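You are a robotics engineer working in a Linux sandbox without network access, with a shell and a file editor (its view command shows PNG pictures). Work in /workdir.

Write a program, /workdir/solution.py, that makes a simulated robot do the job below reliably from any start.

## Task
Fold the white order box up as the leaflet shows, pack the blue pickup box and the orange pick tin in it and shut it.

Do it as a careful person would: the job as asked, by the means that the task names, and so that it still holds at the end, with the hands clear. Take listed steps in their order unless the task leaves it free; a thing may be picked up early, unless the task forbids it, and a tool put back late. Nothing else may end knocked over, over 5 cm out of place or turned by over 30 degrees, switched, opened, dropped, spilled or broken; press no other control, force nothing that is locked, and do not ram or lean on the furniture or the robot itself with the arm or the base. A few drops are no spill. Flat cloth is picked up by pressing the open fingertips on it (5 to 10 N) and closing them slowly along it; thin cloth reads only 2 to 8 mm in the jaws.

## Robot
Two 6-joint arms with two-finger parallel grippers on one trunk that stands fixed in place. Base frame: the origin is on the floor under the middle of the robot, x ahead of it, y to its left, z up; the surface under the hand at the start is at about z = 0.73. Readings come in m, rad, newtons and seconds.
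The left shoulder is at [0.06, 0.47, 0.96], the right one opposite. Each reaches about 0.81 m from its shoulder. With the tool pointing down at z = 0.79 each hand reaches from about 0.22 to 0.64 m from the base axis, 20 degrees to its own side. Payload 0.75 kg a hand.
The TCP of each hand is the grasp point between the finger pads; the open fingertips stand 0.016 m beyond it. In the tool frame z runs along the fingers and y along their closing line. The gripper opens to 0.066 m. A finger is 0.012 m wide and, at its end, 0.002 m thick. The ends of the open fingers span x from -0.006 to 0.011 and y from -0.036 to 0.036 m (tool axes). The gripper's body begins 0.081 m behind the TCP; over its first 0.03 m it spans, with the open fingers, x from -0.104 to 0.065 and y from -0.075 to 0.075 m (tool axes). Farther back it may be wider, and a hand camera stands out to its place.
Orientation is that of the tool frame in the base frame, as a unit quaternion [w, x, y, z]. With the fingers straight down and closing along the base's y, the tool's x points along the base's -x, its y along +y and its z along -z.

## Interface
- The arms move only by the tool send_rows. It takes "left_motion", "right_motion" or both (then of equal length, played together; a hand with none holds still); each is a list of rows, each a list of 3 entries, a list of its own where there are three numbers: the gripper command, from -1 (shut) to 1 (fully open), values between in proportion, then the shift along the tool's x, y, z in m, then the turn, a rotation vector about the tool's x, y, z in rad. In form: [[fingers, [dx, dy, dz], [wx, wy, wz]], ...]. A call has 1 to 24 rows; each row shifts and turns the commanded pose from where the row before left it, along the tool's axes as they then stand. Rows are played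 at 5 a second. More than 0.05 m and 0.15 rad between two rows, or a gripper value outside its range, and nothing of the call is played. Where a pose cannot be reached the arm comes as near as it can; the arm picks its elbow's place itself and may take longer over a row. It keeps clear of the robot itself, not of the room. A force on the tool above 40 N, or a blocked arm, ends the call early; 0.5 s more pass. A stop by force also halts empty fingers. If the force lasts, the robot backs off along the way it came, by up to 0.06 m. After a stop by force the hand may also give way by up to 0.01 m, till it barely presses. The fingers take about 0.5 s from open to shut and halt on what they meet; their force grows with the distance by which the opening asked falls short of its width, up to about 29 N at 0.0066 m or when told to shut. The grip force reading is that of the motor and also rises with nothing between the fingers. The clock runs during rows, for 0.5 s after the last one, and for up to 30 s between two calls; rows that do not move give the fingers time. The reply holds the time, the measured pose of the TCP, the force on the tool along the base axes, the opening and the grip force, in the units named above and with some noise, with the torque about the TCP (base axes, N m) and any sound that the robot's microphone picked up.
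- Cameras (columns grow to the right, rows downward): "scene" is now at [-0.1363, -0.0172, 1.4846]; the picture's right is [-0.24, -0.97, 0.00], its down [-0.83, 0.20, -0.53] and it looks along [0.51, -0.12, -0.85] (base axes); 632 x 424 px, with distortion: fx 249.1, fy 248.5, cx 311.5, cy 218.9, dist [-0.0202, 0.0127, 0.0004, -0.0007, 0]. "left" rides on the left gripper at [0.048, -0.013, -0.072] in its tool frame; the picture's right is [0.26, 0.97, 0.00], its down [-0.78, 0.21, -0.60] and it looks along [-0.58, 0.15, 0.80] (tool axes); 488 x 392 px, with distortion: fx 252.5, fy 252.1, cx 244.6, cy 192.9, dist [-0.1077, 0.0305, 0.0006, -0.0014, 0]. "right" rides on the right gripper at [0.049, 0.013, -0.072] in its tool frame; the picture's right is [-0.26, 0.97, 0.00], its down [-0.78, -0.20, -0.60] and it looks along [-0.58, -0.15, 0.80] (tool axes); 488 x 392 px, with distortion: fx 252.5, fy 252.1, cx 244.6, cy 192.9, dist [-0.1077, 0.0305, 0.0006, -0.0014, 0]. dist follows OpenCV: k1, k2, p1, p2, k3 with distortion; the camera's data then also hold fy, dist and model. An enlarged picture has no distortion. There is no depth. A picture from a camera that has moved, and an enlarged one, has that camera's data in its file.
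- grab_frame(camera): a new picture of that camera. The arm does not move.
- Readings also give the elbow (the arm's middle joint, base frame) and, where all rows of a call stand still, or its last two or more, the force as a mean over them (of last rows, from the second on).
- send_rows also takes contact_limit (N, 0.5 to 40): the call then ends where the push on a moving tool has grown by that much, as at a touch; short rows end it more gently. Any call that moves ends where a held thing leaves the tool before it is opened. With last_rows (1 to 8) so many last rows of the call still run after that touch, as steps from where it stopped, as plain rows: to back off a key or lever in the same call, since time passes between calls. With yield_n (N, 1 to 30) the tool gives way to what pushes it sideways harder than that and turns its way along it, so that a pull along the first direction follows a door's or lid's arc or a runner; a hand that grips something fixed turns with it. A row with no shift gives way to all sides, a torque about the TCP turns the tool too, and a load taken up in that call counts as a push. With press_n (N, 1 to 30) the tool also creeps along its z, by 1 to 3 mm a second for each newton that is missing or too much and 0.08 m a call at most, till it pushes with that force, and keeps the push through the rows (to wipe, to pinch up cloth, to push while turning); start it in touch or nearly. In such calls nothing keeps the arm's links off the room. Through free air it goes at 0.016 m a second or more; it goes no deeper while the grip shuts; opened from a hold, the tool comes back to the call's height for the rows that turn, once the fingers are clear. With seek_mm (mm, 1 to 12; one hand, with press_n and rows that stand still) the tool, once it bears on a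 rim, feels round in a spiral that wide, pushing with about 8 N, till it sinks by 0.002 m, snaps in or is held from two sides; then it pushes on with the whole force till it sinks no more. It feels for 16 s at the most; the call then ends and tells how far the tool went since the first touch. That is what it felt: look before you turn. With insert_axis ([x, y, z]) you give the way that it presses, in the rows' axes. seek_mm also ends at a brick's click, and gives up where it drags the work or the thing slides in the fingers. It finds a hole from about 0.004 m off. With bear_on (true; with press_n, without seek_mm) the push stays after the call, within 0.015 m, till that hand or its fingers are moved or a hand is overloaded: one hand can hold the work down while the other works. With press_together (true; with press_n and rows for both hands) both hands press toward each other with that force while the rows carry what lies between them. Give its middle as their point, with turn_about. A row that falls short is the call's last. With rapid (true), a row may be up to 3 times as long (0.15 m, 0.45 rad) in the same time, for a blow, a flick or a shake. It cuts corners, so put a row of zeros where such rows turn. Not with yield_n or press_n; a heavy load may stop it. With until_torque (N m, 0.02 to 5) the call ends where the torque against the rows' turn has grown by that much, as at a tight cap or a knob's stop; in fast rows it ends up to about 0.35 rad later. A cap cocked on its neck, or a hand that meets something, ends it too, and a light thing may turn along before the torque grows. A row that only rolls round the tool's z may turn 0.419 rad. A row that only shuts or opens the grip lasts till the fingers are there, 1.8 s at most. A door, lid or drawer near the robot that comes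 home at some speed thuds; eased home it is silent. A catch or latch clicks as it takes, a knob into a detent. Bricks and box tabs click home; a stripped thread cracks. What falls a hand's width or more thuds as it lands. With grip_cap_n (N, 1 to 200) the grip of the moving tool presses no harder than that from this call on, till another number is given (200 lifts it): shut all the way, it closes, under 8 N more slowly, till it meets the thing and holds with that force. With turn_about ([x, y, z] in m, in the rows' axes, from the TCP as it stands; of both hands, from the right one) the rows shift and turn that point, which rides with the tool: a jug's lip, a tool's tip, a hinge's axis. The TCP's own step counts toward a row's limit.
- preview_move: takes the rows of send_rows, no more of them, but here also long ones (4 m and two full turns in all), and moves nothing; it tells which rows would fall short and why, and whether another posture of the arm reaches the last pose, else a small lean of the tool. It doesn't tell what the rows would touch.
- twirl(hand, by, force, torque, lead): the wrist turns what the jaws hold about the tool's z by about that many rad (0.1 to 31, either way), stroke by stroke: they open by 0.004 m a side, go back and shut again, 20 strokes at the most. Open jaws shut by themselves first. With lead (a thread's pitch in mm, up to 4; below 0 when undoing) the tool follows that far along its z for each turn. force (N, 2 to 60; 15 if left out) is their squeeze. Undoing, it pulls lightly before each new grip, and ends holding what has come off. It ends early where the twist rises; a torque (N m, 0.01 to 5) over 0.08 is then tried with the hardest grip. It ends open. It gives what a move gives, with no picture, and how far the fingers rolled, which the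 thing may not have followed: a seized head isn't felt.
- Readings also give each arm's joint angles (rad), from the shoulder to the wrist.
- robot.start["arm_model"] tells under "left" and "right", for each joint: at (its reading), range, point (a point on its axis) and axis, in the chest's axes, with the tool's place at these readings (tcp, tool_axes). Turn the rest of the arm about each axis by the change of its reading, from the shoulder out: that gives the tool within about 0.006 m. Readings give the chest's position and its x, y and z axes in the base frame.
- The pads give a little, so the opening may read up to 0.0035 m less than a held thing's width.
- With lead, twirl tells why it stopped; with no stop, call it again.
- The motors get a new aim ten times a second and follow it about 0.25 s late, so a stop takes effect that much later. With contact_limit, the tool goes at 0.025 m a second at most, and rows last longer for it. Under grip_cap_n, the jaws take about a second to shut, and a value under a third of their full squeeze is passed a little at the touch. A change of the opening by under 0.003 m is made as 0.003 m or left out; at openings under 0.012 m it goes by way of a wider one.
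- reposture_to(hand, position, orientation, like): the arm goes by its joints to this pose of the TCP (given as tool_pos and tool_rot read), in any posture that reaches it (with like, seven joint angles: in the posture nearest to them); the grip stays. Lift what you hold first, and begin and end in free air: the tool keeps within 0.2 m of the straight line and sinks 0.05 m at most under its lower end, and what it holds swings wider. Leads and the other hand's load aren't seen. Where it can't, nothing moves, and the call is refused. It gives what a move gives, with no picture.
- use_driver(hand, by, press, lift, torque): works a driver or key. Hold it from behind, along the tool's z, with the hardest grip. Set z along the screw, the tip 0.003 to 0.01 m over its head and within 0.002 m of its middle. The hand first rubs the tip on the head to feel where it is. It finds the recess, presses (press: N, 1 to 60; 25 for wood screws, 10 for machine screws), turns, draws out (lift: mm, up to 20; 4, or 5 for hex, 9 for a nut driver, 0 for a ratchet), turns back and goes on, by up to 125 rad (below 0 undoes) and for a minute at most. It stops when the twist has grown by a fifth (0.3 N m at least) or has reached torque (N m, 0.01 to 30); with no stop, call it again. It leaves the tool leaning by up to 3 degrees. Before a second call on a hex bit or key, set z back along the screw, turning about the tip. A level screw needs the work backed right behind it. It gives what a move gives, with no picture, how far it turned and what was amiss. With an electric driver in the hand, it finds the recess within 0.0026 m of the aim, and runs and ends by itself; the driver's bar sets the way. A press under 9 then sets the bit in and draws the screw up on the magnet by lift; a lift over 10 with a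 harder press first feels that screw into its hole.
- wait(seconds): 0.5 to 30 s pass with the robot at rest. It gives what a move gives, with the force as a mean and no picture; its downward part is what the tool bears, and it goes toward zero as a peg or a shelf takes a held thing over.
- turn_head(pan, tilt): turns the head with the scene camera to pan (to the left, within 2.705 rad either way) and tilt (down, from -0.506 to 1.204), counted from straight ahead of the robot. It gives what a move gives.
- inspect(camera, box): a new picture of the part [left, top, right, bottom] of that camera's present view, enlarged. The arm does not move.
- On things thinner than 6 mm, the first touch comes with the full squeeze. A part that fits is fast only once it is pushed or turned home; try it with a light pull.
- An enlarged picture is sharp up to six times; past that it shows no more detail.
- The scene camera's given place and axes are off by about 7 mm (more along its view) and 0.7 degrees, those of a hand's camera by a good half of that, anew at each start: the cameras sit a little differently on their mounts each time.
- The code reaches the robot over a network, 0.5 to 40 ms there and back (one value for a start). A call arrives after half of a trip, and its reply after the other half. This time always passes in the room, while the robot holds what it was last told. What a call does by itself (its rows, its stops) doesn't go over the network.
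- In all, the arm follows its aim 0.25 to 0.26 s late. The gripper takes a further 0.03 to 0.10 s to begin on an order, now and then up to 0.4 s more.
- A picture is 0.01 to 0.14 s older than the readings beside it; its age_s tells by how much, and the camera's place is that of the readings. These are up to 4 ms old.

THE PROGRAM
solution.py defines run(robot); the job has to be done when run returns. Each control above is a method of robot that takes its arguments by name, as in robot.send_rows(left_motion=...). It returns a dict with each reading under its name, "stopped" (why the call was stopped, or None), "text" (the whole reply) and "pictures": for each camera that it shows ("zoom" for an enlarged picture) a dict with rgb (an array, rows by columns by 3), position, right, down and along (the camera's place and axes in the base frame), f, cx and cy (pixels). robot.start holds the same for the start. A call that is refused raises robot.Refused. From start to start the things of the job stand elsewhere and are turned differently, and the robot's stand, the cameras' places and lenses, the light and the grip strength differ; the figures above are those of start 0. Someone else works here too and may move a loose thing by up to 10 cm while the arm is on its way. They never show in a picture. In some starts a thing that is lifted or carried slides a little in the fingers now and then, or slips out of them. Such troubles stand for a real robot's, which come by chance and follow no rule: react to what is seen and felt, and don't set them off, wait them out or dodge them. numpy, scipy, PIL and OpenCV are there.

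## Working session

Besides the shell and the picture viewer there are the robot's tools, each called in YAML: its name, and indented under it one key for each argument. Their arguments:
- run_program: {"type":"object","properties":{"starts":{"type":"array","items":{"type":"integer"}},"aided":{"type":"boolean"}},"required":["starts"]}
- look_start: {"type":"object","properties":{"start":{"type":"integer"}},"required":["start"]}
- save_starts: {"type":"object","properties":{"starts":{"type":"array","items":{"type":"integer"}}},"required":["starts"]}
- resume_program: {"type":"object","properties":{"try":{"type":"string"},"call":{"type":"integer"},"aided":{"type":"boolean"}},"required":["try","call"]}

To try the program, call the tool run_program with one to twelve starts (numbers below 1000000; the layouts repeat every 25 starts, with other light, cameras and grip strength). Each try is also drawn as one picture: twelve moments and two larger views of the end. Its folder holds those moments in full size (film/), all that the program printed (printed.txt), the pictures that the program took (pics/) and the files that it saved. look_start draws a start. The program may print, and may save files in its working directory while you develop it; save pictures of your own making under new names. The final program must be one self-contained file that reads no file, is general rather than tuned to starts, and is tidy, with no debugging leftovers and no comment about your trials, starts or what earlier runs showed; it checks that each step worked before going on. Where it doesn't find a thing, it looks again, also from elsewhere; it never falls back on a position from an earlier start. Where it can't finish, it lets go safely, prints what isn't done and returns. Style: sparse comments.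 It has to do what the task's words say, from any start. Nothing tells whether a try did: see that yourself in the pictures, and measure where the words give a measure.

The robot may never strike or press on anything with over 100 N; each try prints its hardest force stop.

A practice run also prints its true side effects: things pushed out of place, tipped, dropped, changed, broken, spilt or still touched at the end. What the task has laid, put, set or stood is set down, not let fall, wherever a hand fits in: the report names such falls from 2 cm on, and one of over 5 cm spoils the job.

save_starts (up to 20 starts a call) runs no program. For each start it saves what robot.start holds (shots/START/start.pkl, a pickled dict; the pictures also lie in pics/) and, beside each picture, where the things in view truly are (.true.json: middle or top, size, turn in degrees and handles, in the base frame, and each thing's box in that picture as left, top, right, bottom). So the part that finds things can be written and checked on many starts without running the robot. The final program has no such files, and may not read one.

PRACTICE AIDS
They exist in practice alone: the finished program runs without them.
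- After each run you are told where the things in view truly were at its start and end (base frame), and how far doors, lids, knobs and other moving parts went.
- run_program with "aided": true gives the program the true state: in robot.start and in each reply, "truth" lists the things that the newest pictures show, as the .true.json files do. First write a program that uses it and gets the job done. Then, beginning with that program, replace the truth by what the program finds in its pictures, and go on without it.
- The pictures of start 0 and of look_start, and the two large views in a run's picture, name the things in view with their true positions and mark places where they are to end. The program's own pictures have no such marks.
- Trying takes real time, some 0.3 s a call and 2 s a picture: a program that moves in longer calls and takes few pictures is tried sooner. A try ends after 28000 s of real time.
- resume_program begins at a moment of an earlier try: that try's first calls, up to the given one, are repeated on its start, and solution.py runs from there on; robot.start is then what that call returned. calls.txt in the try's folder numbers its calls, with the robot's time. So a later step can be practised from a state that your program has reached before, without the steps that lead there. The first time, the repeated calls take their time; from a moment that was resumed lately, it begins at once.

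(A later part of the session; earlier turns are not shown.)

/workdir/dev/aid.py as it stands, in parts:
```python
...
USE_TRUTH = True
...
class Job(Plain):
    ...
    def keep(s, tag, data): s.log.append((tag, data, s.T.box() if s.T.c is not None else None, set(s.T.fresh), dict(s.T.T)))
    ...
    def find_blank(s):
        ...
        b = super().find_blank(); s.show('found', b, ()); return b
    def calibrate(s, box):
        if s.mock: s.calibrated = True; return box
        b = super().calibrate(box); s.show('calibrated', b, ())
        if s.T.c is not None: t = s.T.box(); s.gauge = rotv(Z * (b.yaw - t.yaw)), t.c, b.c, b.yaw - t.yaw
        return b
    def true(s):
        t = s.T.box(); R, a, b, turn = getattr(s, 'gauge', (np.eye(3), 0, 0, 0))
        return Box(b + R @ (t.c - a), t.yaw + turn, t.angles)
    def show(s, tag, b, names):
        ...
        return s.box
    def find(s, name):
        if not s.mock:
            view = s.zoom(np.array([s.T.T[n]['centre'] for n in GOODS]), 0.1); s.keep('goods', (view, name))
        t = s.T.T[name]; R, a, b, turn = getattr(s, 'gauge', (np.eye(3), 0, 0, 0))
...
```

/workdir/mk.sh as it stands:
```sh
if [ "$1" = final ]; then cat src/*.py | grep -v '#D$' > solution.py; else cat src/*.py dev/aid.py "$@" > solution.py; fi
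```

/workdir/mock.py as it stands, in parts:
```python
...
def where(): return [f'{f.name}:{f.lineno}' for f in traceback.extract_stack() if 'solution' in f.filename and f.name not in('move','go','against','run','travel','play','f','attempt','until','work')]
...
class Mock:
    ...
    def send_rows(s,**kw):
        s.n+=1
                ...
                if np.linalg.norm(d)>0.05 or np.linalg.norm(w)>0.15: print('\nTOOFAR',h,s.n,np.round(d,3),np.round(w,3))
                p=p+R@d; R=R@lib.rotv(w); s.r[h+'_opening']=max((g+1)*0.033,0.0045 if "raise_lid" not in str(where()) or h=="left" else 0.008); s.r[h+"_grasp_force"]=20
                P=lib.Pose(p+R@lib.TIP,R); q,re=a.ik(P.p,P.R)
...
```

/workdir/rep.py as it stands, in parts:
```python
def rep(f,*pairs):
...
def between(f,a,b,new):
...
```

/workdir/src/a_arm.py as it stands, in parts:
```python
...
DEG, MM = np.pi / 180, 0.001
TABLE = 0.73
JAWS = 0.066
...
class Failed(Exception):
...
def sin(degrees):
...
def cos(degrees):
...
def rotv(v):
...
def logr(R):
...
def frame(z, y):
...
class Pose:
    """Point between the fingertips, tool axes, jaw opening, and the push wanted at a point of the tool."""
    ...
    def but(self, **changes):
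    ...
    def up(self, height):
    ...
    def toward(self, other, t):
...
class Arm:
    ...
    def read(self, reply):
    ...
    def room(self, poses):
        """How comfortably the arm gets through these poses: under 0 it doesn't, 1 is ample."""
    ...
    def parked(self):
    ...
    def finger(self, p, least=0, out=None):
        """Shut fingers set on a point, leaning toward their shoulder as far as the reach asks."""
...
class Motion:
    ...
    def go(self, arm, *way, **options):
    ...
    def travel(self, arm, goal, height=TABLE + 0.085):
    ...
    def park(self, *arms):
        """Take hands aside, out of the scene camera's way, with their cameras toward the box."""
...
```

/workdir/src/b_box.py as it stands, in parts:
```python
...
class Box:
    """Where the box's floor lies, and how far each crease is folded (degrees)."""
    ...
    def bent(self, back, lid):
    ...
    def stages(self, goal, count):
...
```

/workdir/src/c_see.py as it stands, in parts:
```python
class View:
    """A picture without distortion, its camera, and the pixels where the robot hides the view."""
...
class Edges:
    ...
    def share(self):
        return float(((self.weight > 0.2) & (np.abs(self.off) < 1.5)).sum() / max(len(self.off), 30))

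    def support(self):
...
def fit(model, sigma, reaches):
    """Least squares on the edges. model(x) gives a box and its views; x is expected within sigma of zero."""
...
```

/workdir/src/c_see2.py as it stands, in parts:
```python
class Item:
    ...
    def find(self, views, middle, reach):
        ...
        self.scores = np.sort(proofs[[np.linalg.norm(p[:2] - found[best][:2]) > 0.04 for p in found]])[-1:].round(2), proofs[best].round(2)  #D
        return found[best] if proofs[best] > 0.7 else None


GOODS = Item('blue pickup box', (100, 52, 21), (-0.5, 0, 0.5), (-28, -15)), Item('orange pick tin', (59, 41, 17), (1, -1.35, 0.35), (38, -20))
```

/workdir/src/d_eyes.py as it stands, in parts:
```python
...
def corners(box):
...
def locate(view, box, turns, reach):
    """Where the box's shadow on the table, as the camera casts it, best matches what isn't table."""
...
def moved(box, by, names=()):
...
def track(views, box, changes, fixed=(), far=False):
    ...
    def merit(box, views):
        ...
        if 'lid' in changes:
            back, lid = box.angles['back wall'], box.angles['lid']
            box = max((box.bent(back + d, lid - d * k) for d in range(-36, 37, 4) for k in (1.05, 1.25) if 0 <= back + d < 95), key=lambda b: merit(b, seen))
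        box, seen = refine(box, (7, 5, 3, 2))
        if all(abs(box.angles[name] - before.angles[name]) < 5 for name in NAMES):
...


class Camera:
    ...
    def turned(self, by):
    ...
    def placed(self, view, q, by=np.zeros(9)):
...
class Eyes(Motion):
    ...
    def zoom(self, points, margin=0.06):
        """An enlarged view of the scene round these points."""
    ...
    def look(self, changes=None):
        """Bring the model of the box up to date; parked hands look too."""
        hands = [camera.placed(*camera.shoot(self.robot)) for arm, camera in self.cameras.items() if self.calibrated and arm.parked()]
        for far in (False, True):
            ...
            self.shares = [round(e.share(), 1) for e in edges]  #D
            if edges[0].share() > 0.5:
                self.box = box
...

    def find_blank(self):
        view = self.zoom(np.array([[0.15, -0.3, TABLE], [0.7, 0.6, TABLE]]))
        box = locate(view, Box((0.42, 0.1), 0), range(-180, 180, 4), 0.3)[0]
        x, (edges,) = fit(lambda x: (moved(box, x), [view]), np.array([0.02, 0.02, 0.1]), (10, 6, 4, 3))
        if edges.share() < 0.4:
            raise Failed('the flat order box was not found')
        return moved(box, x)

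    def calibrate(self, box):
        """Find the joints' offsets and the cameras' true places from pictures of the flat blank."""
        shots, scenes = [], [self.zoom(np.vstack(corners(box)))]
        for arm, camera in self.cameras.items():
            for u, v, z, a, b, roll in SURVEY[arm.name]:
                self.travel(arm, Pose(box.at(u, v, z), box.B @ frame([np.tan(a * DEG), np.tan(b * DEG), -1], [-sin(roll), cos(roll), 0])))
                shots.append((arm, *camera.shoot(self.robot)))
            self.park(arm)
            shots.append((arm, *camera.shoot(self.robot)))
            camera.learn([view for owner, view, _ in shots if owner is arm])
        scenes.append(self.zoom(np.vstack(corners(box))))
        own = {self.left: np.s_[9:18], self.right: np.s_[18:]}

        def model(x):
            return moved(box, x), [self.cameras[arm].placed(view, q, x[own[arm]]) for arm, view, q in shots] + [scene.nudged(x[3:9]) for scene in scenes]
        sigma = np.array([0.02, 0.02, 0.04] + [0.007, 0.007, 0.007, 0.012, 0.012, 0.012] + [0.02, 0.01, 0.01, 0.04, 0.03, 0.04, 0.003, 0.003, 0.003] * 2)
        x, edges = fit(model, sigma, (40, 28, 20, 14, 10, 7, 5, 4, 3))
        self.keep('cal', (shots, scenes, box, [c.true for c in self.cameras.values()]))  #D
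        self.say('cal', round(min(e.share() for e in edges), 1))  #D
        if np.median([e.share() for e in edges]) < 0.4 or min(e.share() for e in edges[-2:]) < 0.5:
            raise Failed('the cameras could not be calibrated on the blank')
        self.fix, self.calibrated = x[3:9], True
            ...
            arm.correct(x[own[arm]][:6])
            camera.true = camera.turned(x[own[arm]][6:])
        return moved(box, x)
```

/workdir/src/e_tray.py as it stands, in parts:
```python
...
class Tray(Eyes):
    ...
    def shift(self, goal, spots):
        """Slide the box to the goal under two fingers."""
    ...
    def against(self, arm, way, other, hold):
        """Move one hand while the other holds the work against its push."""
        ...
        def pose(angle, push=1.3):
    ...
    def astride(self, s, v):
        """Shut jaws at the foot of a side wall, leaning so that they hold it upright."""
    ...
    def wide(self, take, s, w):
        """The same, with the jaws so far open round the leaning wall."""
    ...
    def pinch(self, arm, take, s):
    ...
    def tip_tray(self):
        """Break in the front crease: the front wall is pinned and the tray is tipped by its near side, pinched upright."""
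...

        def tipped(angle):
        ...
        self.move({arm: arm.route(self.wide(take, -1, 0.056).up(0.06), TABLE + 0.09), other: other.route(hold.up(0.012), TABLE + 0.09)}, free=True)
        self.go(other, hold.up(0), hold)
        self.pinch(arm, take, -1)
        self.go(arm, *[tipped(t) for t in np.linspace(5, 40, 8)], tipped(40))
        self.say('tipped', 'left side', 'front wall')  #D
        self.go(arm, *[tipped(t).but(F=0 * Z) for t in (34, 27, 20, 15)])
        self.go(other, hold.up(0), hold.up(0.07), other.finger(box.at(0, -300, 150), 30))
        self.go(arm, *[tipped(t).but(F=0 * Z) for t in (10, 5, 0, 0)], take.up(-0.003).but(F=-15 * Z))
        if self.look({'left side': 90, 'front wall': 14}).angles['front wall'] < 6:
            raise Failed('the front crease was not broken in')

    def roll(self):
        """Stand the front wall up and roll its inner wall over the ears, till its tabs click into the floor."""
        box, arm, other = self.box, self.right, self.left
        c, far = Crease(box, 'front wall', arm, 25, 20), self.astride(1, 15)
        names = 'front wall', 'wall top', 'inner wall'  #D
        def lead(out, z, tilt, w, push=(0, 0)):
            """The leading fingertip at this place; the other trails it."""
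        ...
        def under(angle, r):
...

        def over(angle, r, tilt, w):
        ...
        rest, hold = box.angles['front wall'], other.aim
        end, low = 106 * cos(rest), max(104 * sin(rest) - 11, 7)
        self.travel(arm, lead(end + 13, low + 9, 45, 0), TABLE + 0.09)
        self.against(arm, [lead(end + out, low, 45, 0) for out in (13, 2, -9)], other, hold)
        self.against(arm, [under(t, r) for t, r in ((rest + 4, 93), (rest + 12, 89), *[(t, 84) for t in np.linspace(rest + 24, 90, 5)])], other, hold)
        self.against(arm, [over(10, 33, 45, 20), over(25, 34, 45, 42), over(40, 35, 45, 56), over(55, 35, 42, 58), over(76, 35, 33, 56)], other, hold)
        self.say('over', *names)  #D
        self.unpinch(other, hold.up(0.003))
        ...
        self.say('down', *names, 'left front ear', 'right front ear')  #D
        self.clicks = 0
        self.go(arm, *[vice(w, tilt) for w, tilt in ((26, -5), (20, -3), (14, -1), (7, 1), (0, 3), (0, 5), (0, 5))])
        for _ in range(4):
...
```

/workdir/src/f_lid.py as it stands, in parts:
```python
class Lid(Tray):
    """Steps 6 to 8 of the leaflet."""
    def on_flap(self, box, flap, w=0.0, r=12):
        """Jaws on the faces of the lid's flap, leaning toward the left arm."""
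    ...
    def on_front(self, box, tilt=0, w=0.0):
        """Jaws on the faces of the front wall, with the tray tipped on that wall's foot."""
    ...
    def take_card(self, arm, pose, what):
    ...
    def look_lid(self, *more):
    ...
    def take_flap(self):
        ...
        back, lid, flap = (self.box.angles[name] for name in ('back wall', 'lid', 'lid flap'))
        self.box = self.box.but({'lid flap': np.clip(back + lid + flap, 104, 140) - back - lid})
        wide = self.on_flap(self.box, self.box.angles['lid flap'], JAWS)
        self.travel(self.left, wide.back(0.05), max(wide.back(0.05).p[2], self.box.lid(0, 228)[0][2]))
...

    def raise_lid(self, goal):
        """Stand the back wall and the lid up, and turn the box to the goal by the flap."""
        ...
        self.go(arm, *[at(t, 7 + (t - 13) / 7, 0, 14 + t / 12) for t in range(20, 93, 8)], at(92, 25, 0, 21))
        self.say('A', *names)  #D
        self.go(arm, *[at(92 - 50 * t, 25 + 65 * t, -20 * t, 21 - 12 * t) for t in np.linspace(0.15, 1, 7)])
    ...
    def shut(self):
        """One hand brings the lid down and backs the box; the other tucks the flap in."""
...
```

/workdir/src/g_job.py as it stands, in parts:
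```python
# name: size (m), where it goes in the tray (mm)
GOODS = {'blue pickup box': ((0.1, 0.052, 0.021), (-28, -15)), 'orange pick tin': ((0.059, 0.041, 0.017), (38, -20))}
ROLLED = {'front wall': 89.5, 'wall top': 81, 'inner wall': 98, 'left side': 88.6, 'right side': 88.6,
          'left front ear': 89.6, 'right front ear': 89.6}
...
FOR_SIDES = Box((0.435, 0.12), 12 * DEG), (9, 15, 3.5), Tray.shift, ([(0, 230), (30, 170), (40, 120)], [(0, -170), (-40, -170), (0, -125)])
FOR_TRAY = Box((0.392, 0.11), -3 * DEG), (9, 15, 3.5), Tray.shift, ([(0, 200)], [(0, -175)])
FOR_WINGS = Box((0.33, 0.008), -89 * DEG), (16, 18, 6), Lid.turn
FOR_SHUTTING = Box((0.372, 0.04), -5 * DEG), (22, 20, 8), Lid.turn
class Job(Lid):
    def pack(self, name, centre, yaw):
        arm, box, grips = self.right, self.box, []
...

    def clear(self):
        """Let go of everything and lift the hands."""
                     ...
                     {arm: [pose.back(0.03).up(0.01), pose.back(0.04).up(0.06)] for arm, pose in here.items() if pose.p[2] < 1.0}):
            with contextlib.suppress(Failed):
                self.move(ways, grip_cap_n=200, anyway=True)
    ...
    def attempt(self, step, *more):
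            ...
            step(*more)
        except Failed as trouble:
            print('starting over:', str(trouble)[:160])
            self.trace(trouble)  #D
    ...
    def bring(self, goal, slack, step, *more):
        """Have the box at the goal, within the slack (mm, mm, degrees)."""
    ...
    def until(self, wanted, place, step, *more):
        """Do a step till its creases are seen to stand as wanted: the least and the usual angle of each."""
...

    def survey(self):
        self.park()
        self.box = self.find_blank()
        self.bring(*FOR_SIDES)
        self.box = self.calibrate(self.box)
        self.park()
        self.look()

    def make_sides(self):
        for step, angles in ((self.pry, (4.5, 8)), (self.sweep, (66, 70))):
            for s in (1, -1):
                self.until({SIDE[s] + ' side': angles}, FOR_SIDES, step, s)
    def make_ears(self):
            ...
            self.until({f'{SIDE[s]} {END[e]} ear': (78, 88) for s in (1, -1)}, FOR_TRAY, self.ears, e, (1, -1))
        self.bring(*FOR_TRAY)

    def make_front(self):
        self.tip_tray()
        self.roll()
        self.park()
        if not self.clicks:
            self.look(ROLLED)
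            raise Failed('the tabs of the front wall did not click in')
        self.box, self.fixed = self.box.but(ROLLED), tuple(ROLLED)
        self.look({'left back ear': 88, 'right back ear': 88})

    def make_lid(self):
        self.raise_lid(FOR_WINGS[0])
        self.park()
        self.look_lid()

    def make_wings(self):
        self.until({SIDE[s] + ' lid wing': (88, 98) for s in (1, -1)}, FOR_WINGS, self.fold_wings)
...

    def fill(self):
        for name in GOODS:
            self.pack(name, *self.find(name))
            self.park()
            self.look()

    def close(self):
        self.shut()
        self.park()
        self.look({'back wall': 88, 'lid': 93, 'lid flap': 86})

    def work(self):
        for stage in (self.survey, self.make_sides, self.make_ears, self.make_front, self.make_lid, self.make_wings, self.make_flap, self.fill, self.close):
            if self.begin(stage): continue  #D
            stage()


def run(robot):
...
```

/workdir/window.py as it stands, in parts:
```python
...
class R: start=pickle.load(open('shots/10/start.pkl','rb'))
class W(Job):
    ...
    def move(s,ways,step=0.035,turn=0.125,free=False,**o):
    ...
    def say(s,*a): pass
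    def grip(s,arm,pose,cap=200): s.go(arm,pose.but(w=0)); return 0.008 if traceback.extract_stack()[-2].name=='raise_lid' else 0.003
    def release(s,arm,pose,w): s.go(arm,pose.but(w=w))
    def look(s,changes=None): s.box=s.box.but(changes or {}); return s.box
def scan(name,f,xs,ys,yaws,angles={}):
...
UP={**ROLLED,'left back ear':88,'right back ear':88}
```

```bash
cd /workdir && cat > v/p.py <<'EOF'
from rep import *
rep('src/c_see2.py',"> 0.7 else","> 0.74 else")
rep('src/c_see.py',"""        return float(((self.weight > 0.2) & (np.abs(self.off) < 1.5)).sum() / max(len(self.off), 30))
""","""        worth = np.where(self.free | self.band, 1, 0.25)
        return float(worth[(self.weight > 0.2) & (np.abs(self.off) < 1.5)].sum() / max(worth.sum(), 30))
""")
rep('src/d_eyes.py',"""            if edges[0].share() > 0.5:""","""            if edges[0].share() > (0.3 if far and len(hands) == 2 else 0.5):""")
between('src/d_eyes.py',"    def find_blank(self):","    def calibrate(",'''    def find_blank(self):
        for pan in (0, 0.5, -0.5, None):
            view = self.zoom(np.array([[0.15, -0.3, TABLE], [0.7, 0.6, TABLE]]))
            box = locate(view, Box((0.42, 0.1), 0), range(-180, 180, 4), 0.3)[0]
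            x, (edges,) = fit(lambda x: (moved(box, x), [view]), np.array([0.02, 0.02, 0.1]), (10, 6, 4, 3))
            if edges.share() > 0.4:
                return moved(box, x)
            if pan is not None:
                self.take(self.robot.turn_head(pan=pan, tilt=0.95))
                self.scene = View(self.robot.grab_frame(camera='scene')['pictures']['scene'])
        raise Failed('the flat order box was not found')

    def shoot(self, arm):
        return self.cameras[arm].placed(*self.cameras[arm].shoot(self.robot))

    def find(self, item):
        """Look for an item from the head, and then through the right hand's camera from over the table."""
        arm, views = self.right, [self.zoom(np.array([[0.25, -0.45, TABLE], [0.7, 0.2, TABLE]]))]
        for spot in (None, (0.36, -0.29), self.box.at(-20, -70)[:2], (0.52, -0.27), (0.3, -0.18), (0.52, -0.12), (0.4, -0.4)):
            if spot is not None:
                self.travel(arm, arm.finger(np.r_[spot, TABLE + 0.14]).but(w=JAWS))
            views.append(self.shoot(arm))
            place = item.find(views[:1] + views[1:][-2:], (0.48, -0.15), (0.3, 0.45))
            self.keep('goods', (views[:1] + views[1:][-2:], item.name, place))  #D
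            if place is not None:
                return place
        raise Failed(f'the {item.name} was not found')

''')
rep('src/d_eyes.py',"[camera.placed(*camera.shoot(self.robot)) for arm, camera in self.cameras.items() if self.calibrated and arm.parked()]","[self.shoot(arm) for arm in self.arms if self.calibrated and arm.parked()]",
"""            back, lid = box.angles['back wall'], box.angles['lid']
            box = max((box.bent(back + d, lid - d * k) for d in range(-36, 37, 4) for k in (1.05, 1.25) if 0 <= back + d < 95), key=lambda b: merit(b, seen))
""","""            back, lid = box.angles['back wall'], box.angles['lid']
            box = max((box.bent(back + d, lid - d * k) for d in range(-36, 37, 4) for k in (1.05, 1.25) if -5 <= back + d < 95), key=lambda b: merit(b, seen))
""")

rep('src/e_tray.py',"""        end, low = 106 * cos(rest), max(104 * sin(rest) - 11, 7)
        self.travel(arm, lead(end + 13, low + 9, 45, 0), TABLE + 0.09)
        self.against(arm, [lead(end + out, low, 45, 0) for out in (13, 2, -9)], other, hold)
        self.against(arm, [under(t, r) for t, r in ((rest + 4, 93), (rest + 12, 89), *[(t, 84) for t in np.linspace(rest + 24, 90, 5)])], other, hold)
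        self.against(arm, [over(10, 33, 45, 20), over(25, 34, 45, 42), over(40, 35, 45, 56), over(55, 35, 42, 58), over(76, 35, 33, 56)], other, hold)
""","""        if box.angles['wall top'] + box.angles['inner wall'] < 35:
            end, low = 106 * cos(rest), max(104 * sin(rest) - 11, 7)
            self.travel(arm, lead(end + 13, low + 9, 45, 0), TABLE + 0.09)
            self.against(arm, [lead(end + out, low, 45, 0) for out in (13, 2, -9)], other, hold)
            self.against(arm, [under(t, r) for t, r in ((rest + 4, 93), (rest + 12, 89), *[(t, 84) for t in np.linspace(rest + 24, 90, 5)])], other, hold)
            way = [over(10, 33, 45, 20), over(25, 34, 45, 42), over(40, 35, 45, 56), over(55, 35, 42, 58)]
        else:
            self.travel(arm, lead(25, 78, 50, 66), TABLE + 0.1)
            way = [lead(out, z, tilt, 66, (-3, 0)) for out, z, tilt in ((8, 76, 50), (-10, 77, 49), (-25, 77, 47), (-35, 73, 43))]
        self.against(arm, way + [over(76, 35, 33, 56)], other, hold)
""",
"""        self.go(other, hold.up(0), hold)
        self.pinch(arm, take, -1)
        self.go(arm, *[tipped(t) for t in np.linspace(5, 40, 8)], tipped(40))
""","""        self.go(other, hold.up(0), hold)
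        self.pinch(arm, take, -1)
        self.go(arm, *[tipped(t) for t in np.linspace(5, 40, 8)], tipped(40))
""",
"""        self.go(arm, *[tipped(t).but(F=0 * Z) for t in (10, 5, 0, 0)], take.up(-0.003).but(F=-15 * Z))
        if self.look({'left side': 90, 'front wall': 14}).angles['front wall'] < 6:
            raise Failed('the front crease was not broken in')

    def roll(self):
        \"\"\"Stand the front wall up and roll its inner wall over the ears, till its tabs click into the floor.\"\"\"
        box, arm, other = self.box, self.right, self.left
""","""        self.go(arm, *[tipped(t).but(F=0 * Z) for t in (10, 5, 0, 0)])

    def roll(self):
        \"\"\"Stand the front wall up and roll its inner wall over the ears, till its tabs click into the floor.\"\"\"
        arm, other, near, flat = self.right, self.left, self.astride(-1, 28), self.box.angles['front wall'] < 8
        if flat:
            self.tip_tray()
        else:
            self.travel(other, self.wide(near, -1, 0.056).up(0.06), TABLE + 0.09)
            self.pinch(other, near, -1)
        self.go(other, near.up(-0.003).but(F=-15 * Z))
        box = self.look({'left side': 90, 'front wall': 14 if flat else self.box.angles['front wall']})
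        if box.angles['front wall'] < 6:
            raise Failed('the front crease was not broken in')
""",
"""        self.clicks = 0
""","")

between('src/f_lid.py',"    def raise_lid(self, goal):","        self.say('A',",'''    def take_front(self):
        arm, hold = self.right, self.on_front(self.box)
        self.travel(arm, hold.but(w=0.045).up(0.05))
        self.go(arm, hold.but(w=0.045), free=True, step=0.015)
        self.go(arm, hold.but(w=0.03), hold.but(w=0.015), grip_cap_n=200)
        if not 0.005 < self.grip(arm, hold) < 0.013:
            raise Failed('the front wall was not gripped')

    def drag(self, goal):
        """Slide the box by its front wall."""
        arm = self.right
        self.take_front()
        self.go(arm, *[self.on_front(b) for b in self.box.stages(goal, 8)])
        self.release(arm, arm.aim, 0.03)
        self.go(arm, arm.aim.up(0.05))
        self.box = Box(goal.c, goal.yaw, self.box.angles)

    def raise_lid(self, goal):
        """Stand the back wall and the lid up, and turn the box to the goal by the flap."""
        box, arm, other = self.box, self.left, self.right
        names = 'back wall', 'lid', 'lid flap'  #D

        def at(back, lid, flap=0, r=12):
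            return self.on_flap(box.bent(back, lid), flap, r=r)
        hold, flat = self.on_front(box), box.lid(0, 195)[0][2] < TABLE + 0.06
        back, lid = (13, 7) if flat else (box.angles['back wall'], box.angles['lid'])
        take = (at(10, 0).but(p=box.at(0, 327, 84)) if flat else at(back, lid)).but(w=JAWS)
        self.travel(arm, take.back(0.06), max(TABLE + 0.09, take.back(0.06).p[2]))
        self.take_front()
        if flat:
            # Tipping the tray lifts the flap to the other hand.
            self.go(other, *[self.on_front(box, t) for t in (3, 6, 10, 14, 14)])
        self.take_card(arm, take.but(p=take.p + (other.tip - other.aim.p) @ box.B @ Y * box.B @ Y), 'flap')
        self.say('gripped', *names)  #D
        self.move({arm: [arm.aim.toward(at(back, lid), t) for t in (0.25, 0.5, 0.75, 1, 1)], other: [self.on_front(box, t) for t in (10 * flat, 6 * flat, 3 * flat, 0, -2)]})
        box = Box(box.at(0, (other.tip - other.aim.p) @ box.B @ Y / MM), box.yaw, box.angles)
        self.go(arm, *[at(b, c, 0, 14 + b / 12) for b, c in np.linspace((back, lid), (92, 18), 11)[1:]], at(92, 25, 0, 21))
''')

between('src/g_job.py',"# name: size","ROLLED =","")
rep('src/g_job.py',"([(0, 200)], [(0, -175)])\n","([(0, 200)], [(0, -20)])\nFOR_LID = Box((0.395, 0.1), -3 * DEG), (18, 22, 6), Lid.drag\n")
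between('src/g_job.py',"    def pack(","    def clear(",'''    def grasp(self, item, place):
        """The poses to take an item and to set it down that suit the arm best."""
        arm, grips = self.right, []
        for lean, flip, again in itertools.product((0, 10, -10, 20, -20, 30, -30), (0, 180), (90, 270)):
            hand = frame([sin(lean), 0, -cos(lean)], Y)
            take = Pose(place[:3] + Z * (0.005 + 0.005 * abs(sin(lean))), rotv(Z * (place[3] + flip * DEG)) @ hand)
            put = Pose(self.box.at(*item.spot, 3) + Z * (take.p - place[:3]), self.box.B @ rotv(Z * again * DEG) @ hand, 0.0)
            way = [take.up(0.08).toward(put.up(0.08), t) for t in np.linspace(0, 1, 8)]
            swing = np.linalg.norm(logr(take.R.T @ put.R))
            grips.append((min(arm.room([take, *way, put]), 0.4) - 0.002 * abs(lean) - 0.03 * swing, take, put))
        return max(grips, key=lambda grip: grip[0])[1:]

    def pack(self, item, place):
        arm, views, (take, _) = self.right, [], self.grasp(item, place)
        for aside in ((0.04, 0, 0), (0.06, 0.04, -0.01), (0.03, -0.045, -0.02)):
            self.travel(arm, take.but(p=take.p + take.R @ aside).up(0.07))
            views.append(self.shoot(arm))
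            seen = item.find(views + [self.zoom(place[None, :3], 0.12)], place[:2], 0.05)
            self.keep('goods', (list(views), item.name, seen))  #D
            if seen is not None:
                break
        else:
            raise Failed(f'the {item.name} is not where it was seen')
        self.spotted(item, place, seen)  #D
        take, put = self.grasp(item, seen)
        self.travel(arm, take.up(0.04), TABLE + 0.05)
        self.go(arm, take, free=True, step=0.015)
        if abs(self.grip(arm, take, 12) - item.size[1]) > 0.006:
            raise Failed(f'the {item.name} was not gripped')
        way = [take.but(w=0).toward(put, t) for t in np.linspace(0, 1, 12)]
        apart = [np.abs(self.box.B.T @ (pose.p - self.box.c))[:2].max() for pose in way]
        self.go(arm, *[pose.up(TABLE + np.interp(d, (0.17, 0.21), (0.075, 0.05)) - pose.p[2]) for pose, d in zip(way, apart)], put.up(0.025), free=True)
        if abs(arm.opening - item.size[1]) > 0.006:
            raise Failed(f'the {item.name} slipped from the fingers')
        self.go(arm, put.up(-0.003), put.up(-0.003), step=0.006)
        self.release(arm, put, min(item.size[1] + 0.016, JAWS))
        self.go(arm, arm.aim.up(0.09))

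''')
rep('src/g_job.py',"        except Failed as trouble:\n            print('starting","        except (Failed, self.robot.Refused) as trouble:\n            print('starting",
"with contextlib.suppress(Failed):","with contextlib.suppress(Failed, self.robot.Refused):",
"    except Failed as trouble:\n        print('Not","    except (Failed, robot.Refused) as trouble:\n        print('Not")
between('src/g_job.py',"    def survey(self):","    def make_sides(",'''    def survey(self):
        self.park()
        for _ in range(3):
            self.box = self.find_blank()
            self.bring(*FOR_SIDES)
            self.attempt(self.calibrate)
            if self.calibrated:
                return self.look()
        raise Failed('the cameras could not be calibrated')

''')
between('src/g_job.py',"        self.bring(*FOR_TRAY)\n\n    def make_front","    def make_wings(",'''
    def make_front(self):
        self.clicks = 0
        for _ in range(4):
            self.bring(*FOR_TRAY)
            self.attempt(self.roll)
            if self.clicks:
                self.box, self.fixed = self.box.but(ROLLED), tuple(ROLLED)
                return self.look({'left back ear': 88, 'right back ear': 88})
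            self.look(ROLLED)
        raise Failed('the tabs of the front wall did not click in')

    def make_lid(self):
        self.until({'back wall': (30, 44), 'lid': (40, 52)}, FOR_LID, self.raise_lid, FOR_WINGS[0])

''')
between('src/g_job.py',"    def fill(self):","    def work(",'''    def fill(self):
        for item in GOODS:
            for left in range(5, -1, -1):
                place = self.find(item)
                self.park()
                self.look_lid()
                off = np.linalg.norm((place[:3] - self.box.at(*item.spot))[:2])
                if off < (0.022 if left > 2 else 0.04):
                    break
                if not left:
                    raise Failed(f'the {item.name} is not packed')
                self.attempt(self.pack, item, place)

    def close(self):
        self.until({'back wall': (82, 88), 'lid': (87, 93), 'lid flap': (60, 86)}, FOR_SHUTTING, self.shut)

''')
rep('src/d_eyes.py',"    def calibrate(self, box):","    def calibrate(self):","        shots, scenes = [], [self.zoom(np.vstack(corners(box)))]","        box = self.box\n        shots, scenes = [], [self.zoom(np.vstack(corners(box)))]",
"            camera.true = camera.turned(x[own[arm]][6:])\n        return moved(box, x)","            camera.true = camera.turned(x[own[arm]][6:])\n        self.box = moved(box, x)",
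"'the cameras could not be calibrated on the blank'","'the pictures of the blank do not agree'")
between('dev/aid.py',"    def calibrate(s, box):","    def true(s):",'''    def calibrate(s):
        if s.mock: s.calibrated = True; return
        super().calibrate(); b = s.box; s.show('calibrated', b, ())
        if s.T.c is not None: t = s.T.box(); s.gauge = rotv(Z * (b.yaw - t.yaw)), t.c, b.c, b.yaw - t.yaw
''')
between('dev/aid.py',"    def find(s, name):",None,'''    def truth_of(s, item):
        t = s.T.T[item.name]; R, a, b, turn = getattr(s, 'gauge', (np.eye(3), 0, 0, 0))
        return np.r_[b + R @ (np.array(t['centre']) - a) - Z * item.size[2] / 2, t['yaw'] * DEG + turn]
    def spotted(s, item, *places):
        print(f'\\n[{s.robot.calls}]', item.name[:4], getattr(item, 'scores', ''), end=' ')
        for p in places:
            e = p - s.truth_of(item) if s.T.c is not None else p
            print('%.0f %.0f %.0f %.0f' % (*e[:3] * 1000, (e[3] / DEG + 90) % 180 - 90), end=' | ')
    def find(s, item):
        if s.mock:
            if hasattr(item, 'done'): return np.r_[s.box.at(*item.spot), 0]
            item.done = True; item.find = lambda *a: s.truth_of(item); return s.truth_of(item)
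        try: p = super().find(item)
        except Failed:
            print(' NOT FOUND', item.scores, end='')
            if not (USE_TRUTH and s.T.c is not None): raise
            p = s.truth_of(item)
        s.spotted(item, p); return p
''')
rep('mock.py','else 0.008); s.r','else 0.008, 0.047*("pack" in str(where()))); s.r','if "raise_lid" not in str(where()) or h=="left"','if "take_front" not in str(where()) or h=="left"')
EOF
PYTHONPATH=. python v/p.py; sed -i "s/name=='raise_lid' else/name=='take_front' else/" window.py; sh mk.sh;  python mock.py 10 | cut -c1-200 | grep -E "UNRE|TOO|Err|FAIL|line|Not done|start"; rm -f log.pkl state.pkl
cat > v/w1.py <<'EOF'
exec(open('window.py').read())
scan('raise',lambda w:(w.raise_lid(FOR_WINGS[0]),w.park()),(.37,.385,.40,.415,.43),(0.075,0.125),(-9,3),UP)
scan('raise2',lambda w:(w.raise_lid(FOR_WINGS[0]),w.park()),(.37,.385,.40,.415,.43),(0.1,),(-3,),{**UP,'back wall':44,'lid':10})
scan('roll2',lambda w:(w.roll(),w.park()),(.383,.40),(0.095,0.125),(-6,0),{'front wall':45,'wall top':45,'inner wall':50,'left side':70,'right side':70})
scan('shift',lambda w:(w.shift(FOR_TRAY[0],FOR_TRAY[3]),w.park()),(.38,.43,.45),(0.09,0.14),(-6,16),{})
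scan('shut',lambda w:(w.shut(),w.park()),(.35,.372,.394),(0.02,0.06),(-13,3),{})
EOF
python v/w1.py
```

```text
UNR == start 10
raise (0.37, 0.385, 0.4, 0.415, 0.43)
  -9 0.07 -0.1g  :1146-0.1g  :1146-0.1g  :1146-0.1g  :1146-0.1g  :1146
  -9 0.12 -0.1g  :1146-0.1g  :1146-0.1g  :1146-0.1g  :1146-0.1g  :1146
   3 0.07 -1.4Lp :1135-0.6Lp :1135-0.1g  :1146-0.1g  :1146-0.1g  :1146
   3 0.12 -1.4Lp :1135-0.6Lp :1135-0.1g  :1146-0.1g  :1146-0.1g  :1146
raise2 (0.37, 0.385, 0.4, 0.415, 0.43)
  -3 0.10 -0.1g  :1146-0.1g  :1146-0.1g  :1146-0.1g  :1146-0.1g  :1146
roll2 (0.383, 0.4)
  -6 0.10  1.0g  :1048 1.0g  :1048
  -6 0.12  1.0g  :1048 1.0g  :1048
   0 0.10  1.0g  :1048 1.0g  :1048
   0 0.12  1.0g  :1048 1.0g  :1048
shift (0.38, 0.43, 0.45)
  -6 0.09  3.0Rr :289  3.0Rr :289  3.0Rr :858 
  -6 0.14  3.0Rr :289  3.0Rr :289  3.0Rs :859 
  16 0.09  2.8Rr :858  3.0Rr :858  3.0Rr :289 
  16 0.14  3.0Rr :289  3.0Rr :289  2.1Rs :859 
shut (0.35, 0.372, 0.394)
 -13 0.02  2.1Rp :1248 4.0g  :1253 4.0Rr :1253
 -13 0.06  2.1Rp :1248 1.9Rr :1253 0.7Rr :1253
   3 0.02  4.0g  :1253 4.0g  :1253 3.5Rr :1257
   3 0.06  2.6Rr :1253 1.5Rr :1253 0.3Rr :1257
```

```bash
cd /workdir && sed -i 's/FOR_LID = Box((0.395, 0.1), -3 \* DEG), (18, 22, 6)/FOR_LID = Box((0.402, 0.1), -4 * DEG), (16, 22, 6)/' src/g_job.py && sh mk.sh && python -m pyflakes solution.py 2>/dev/null | head
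```

```text
(no output)
```

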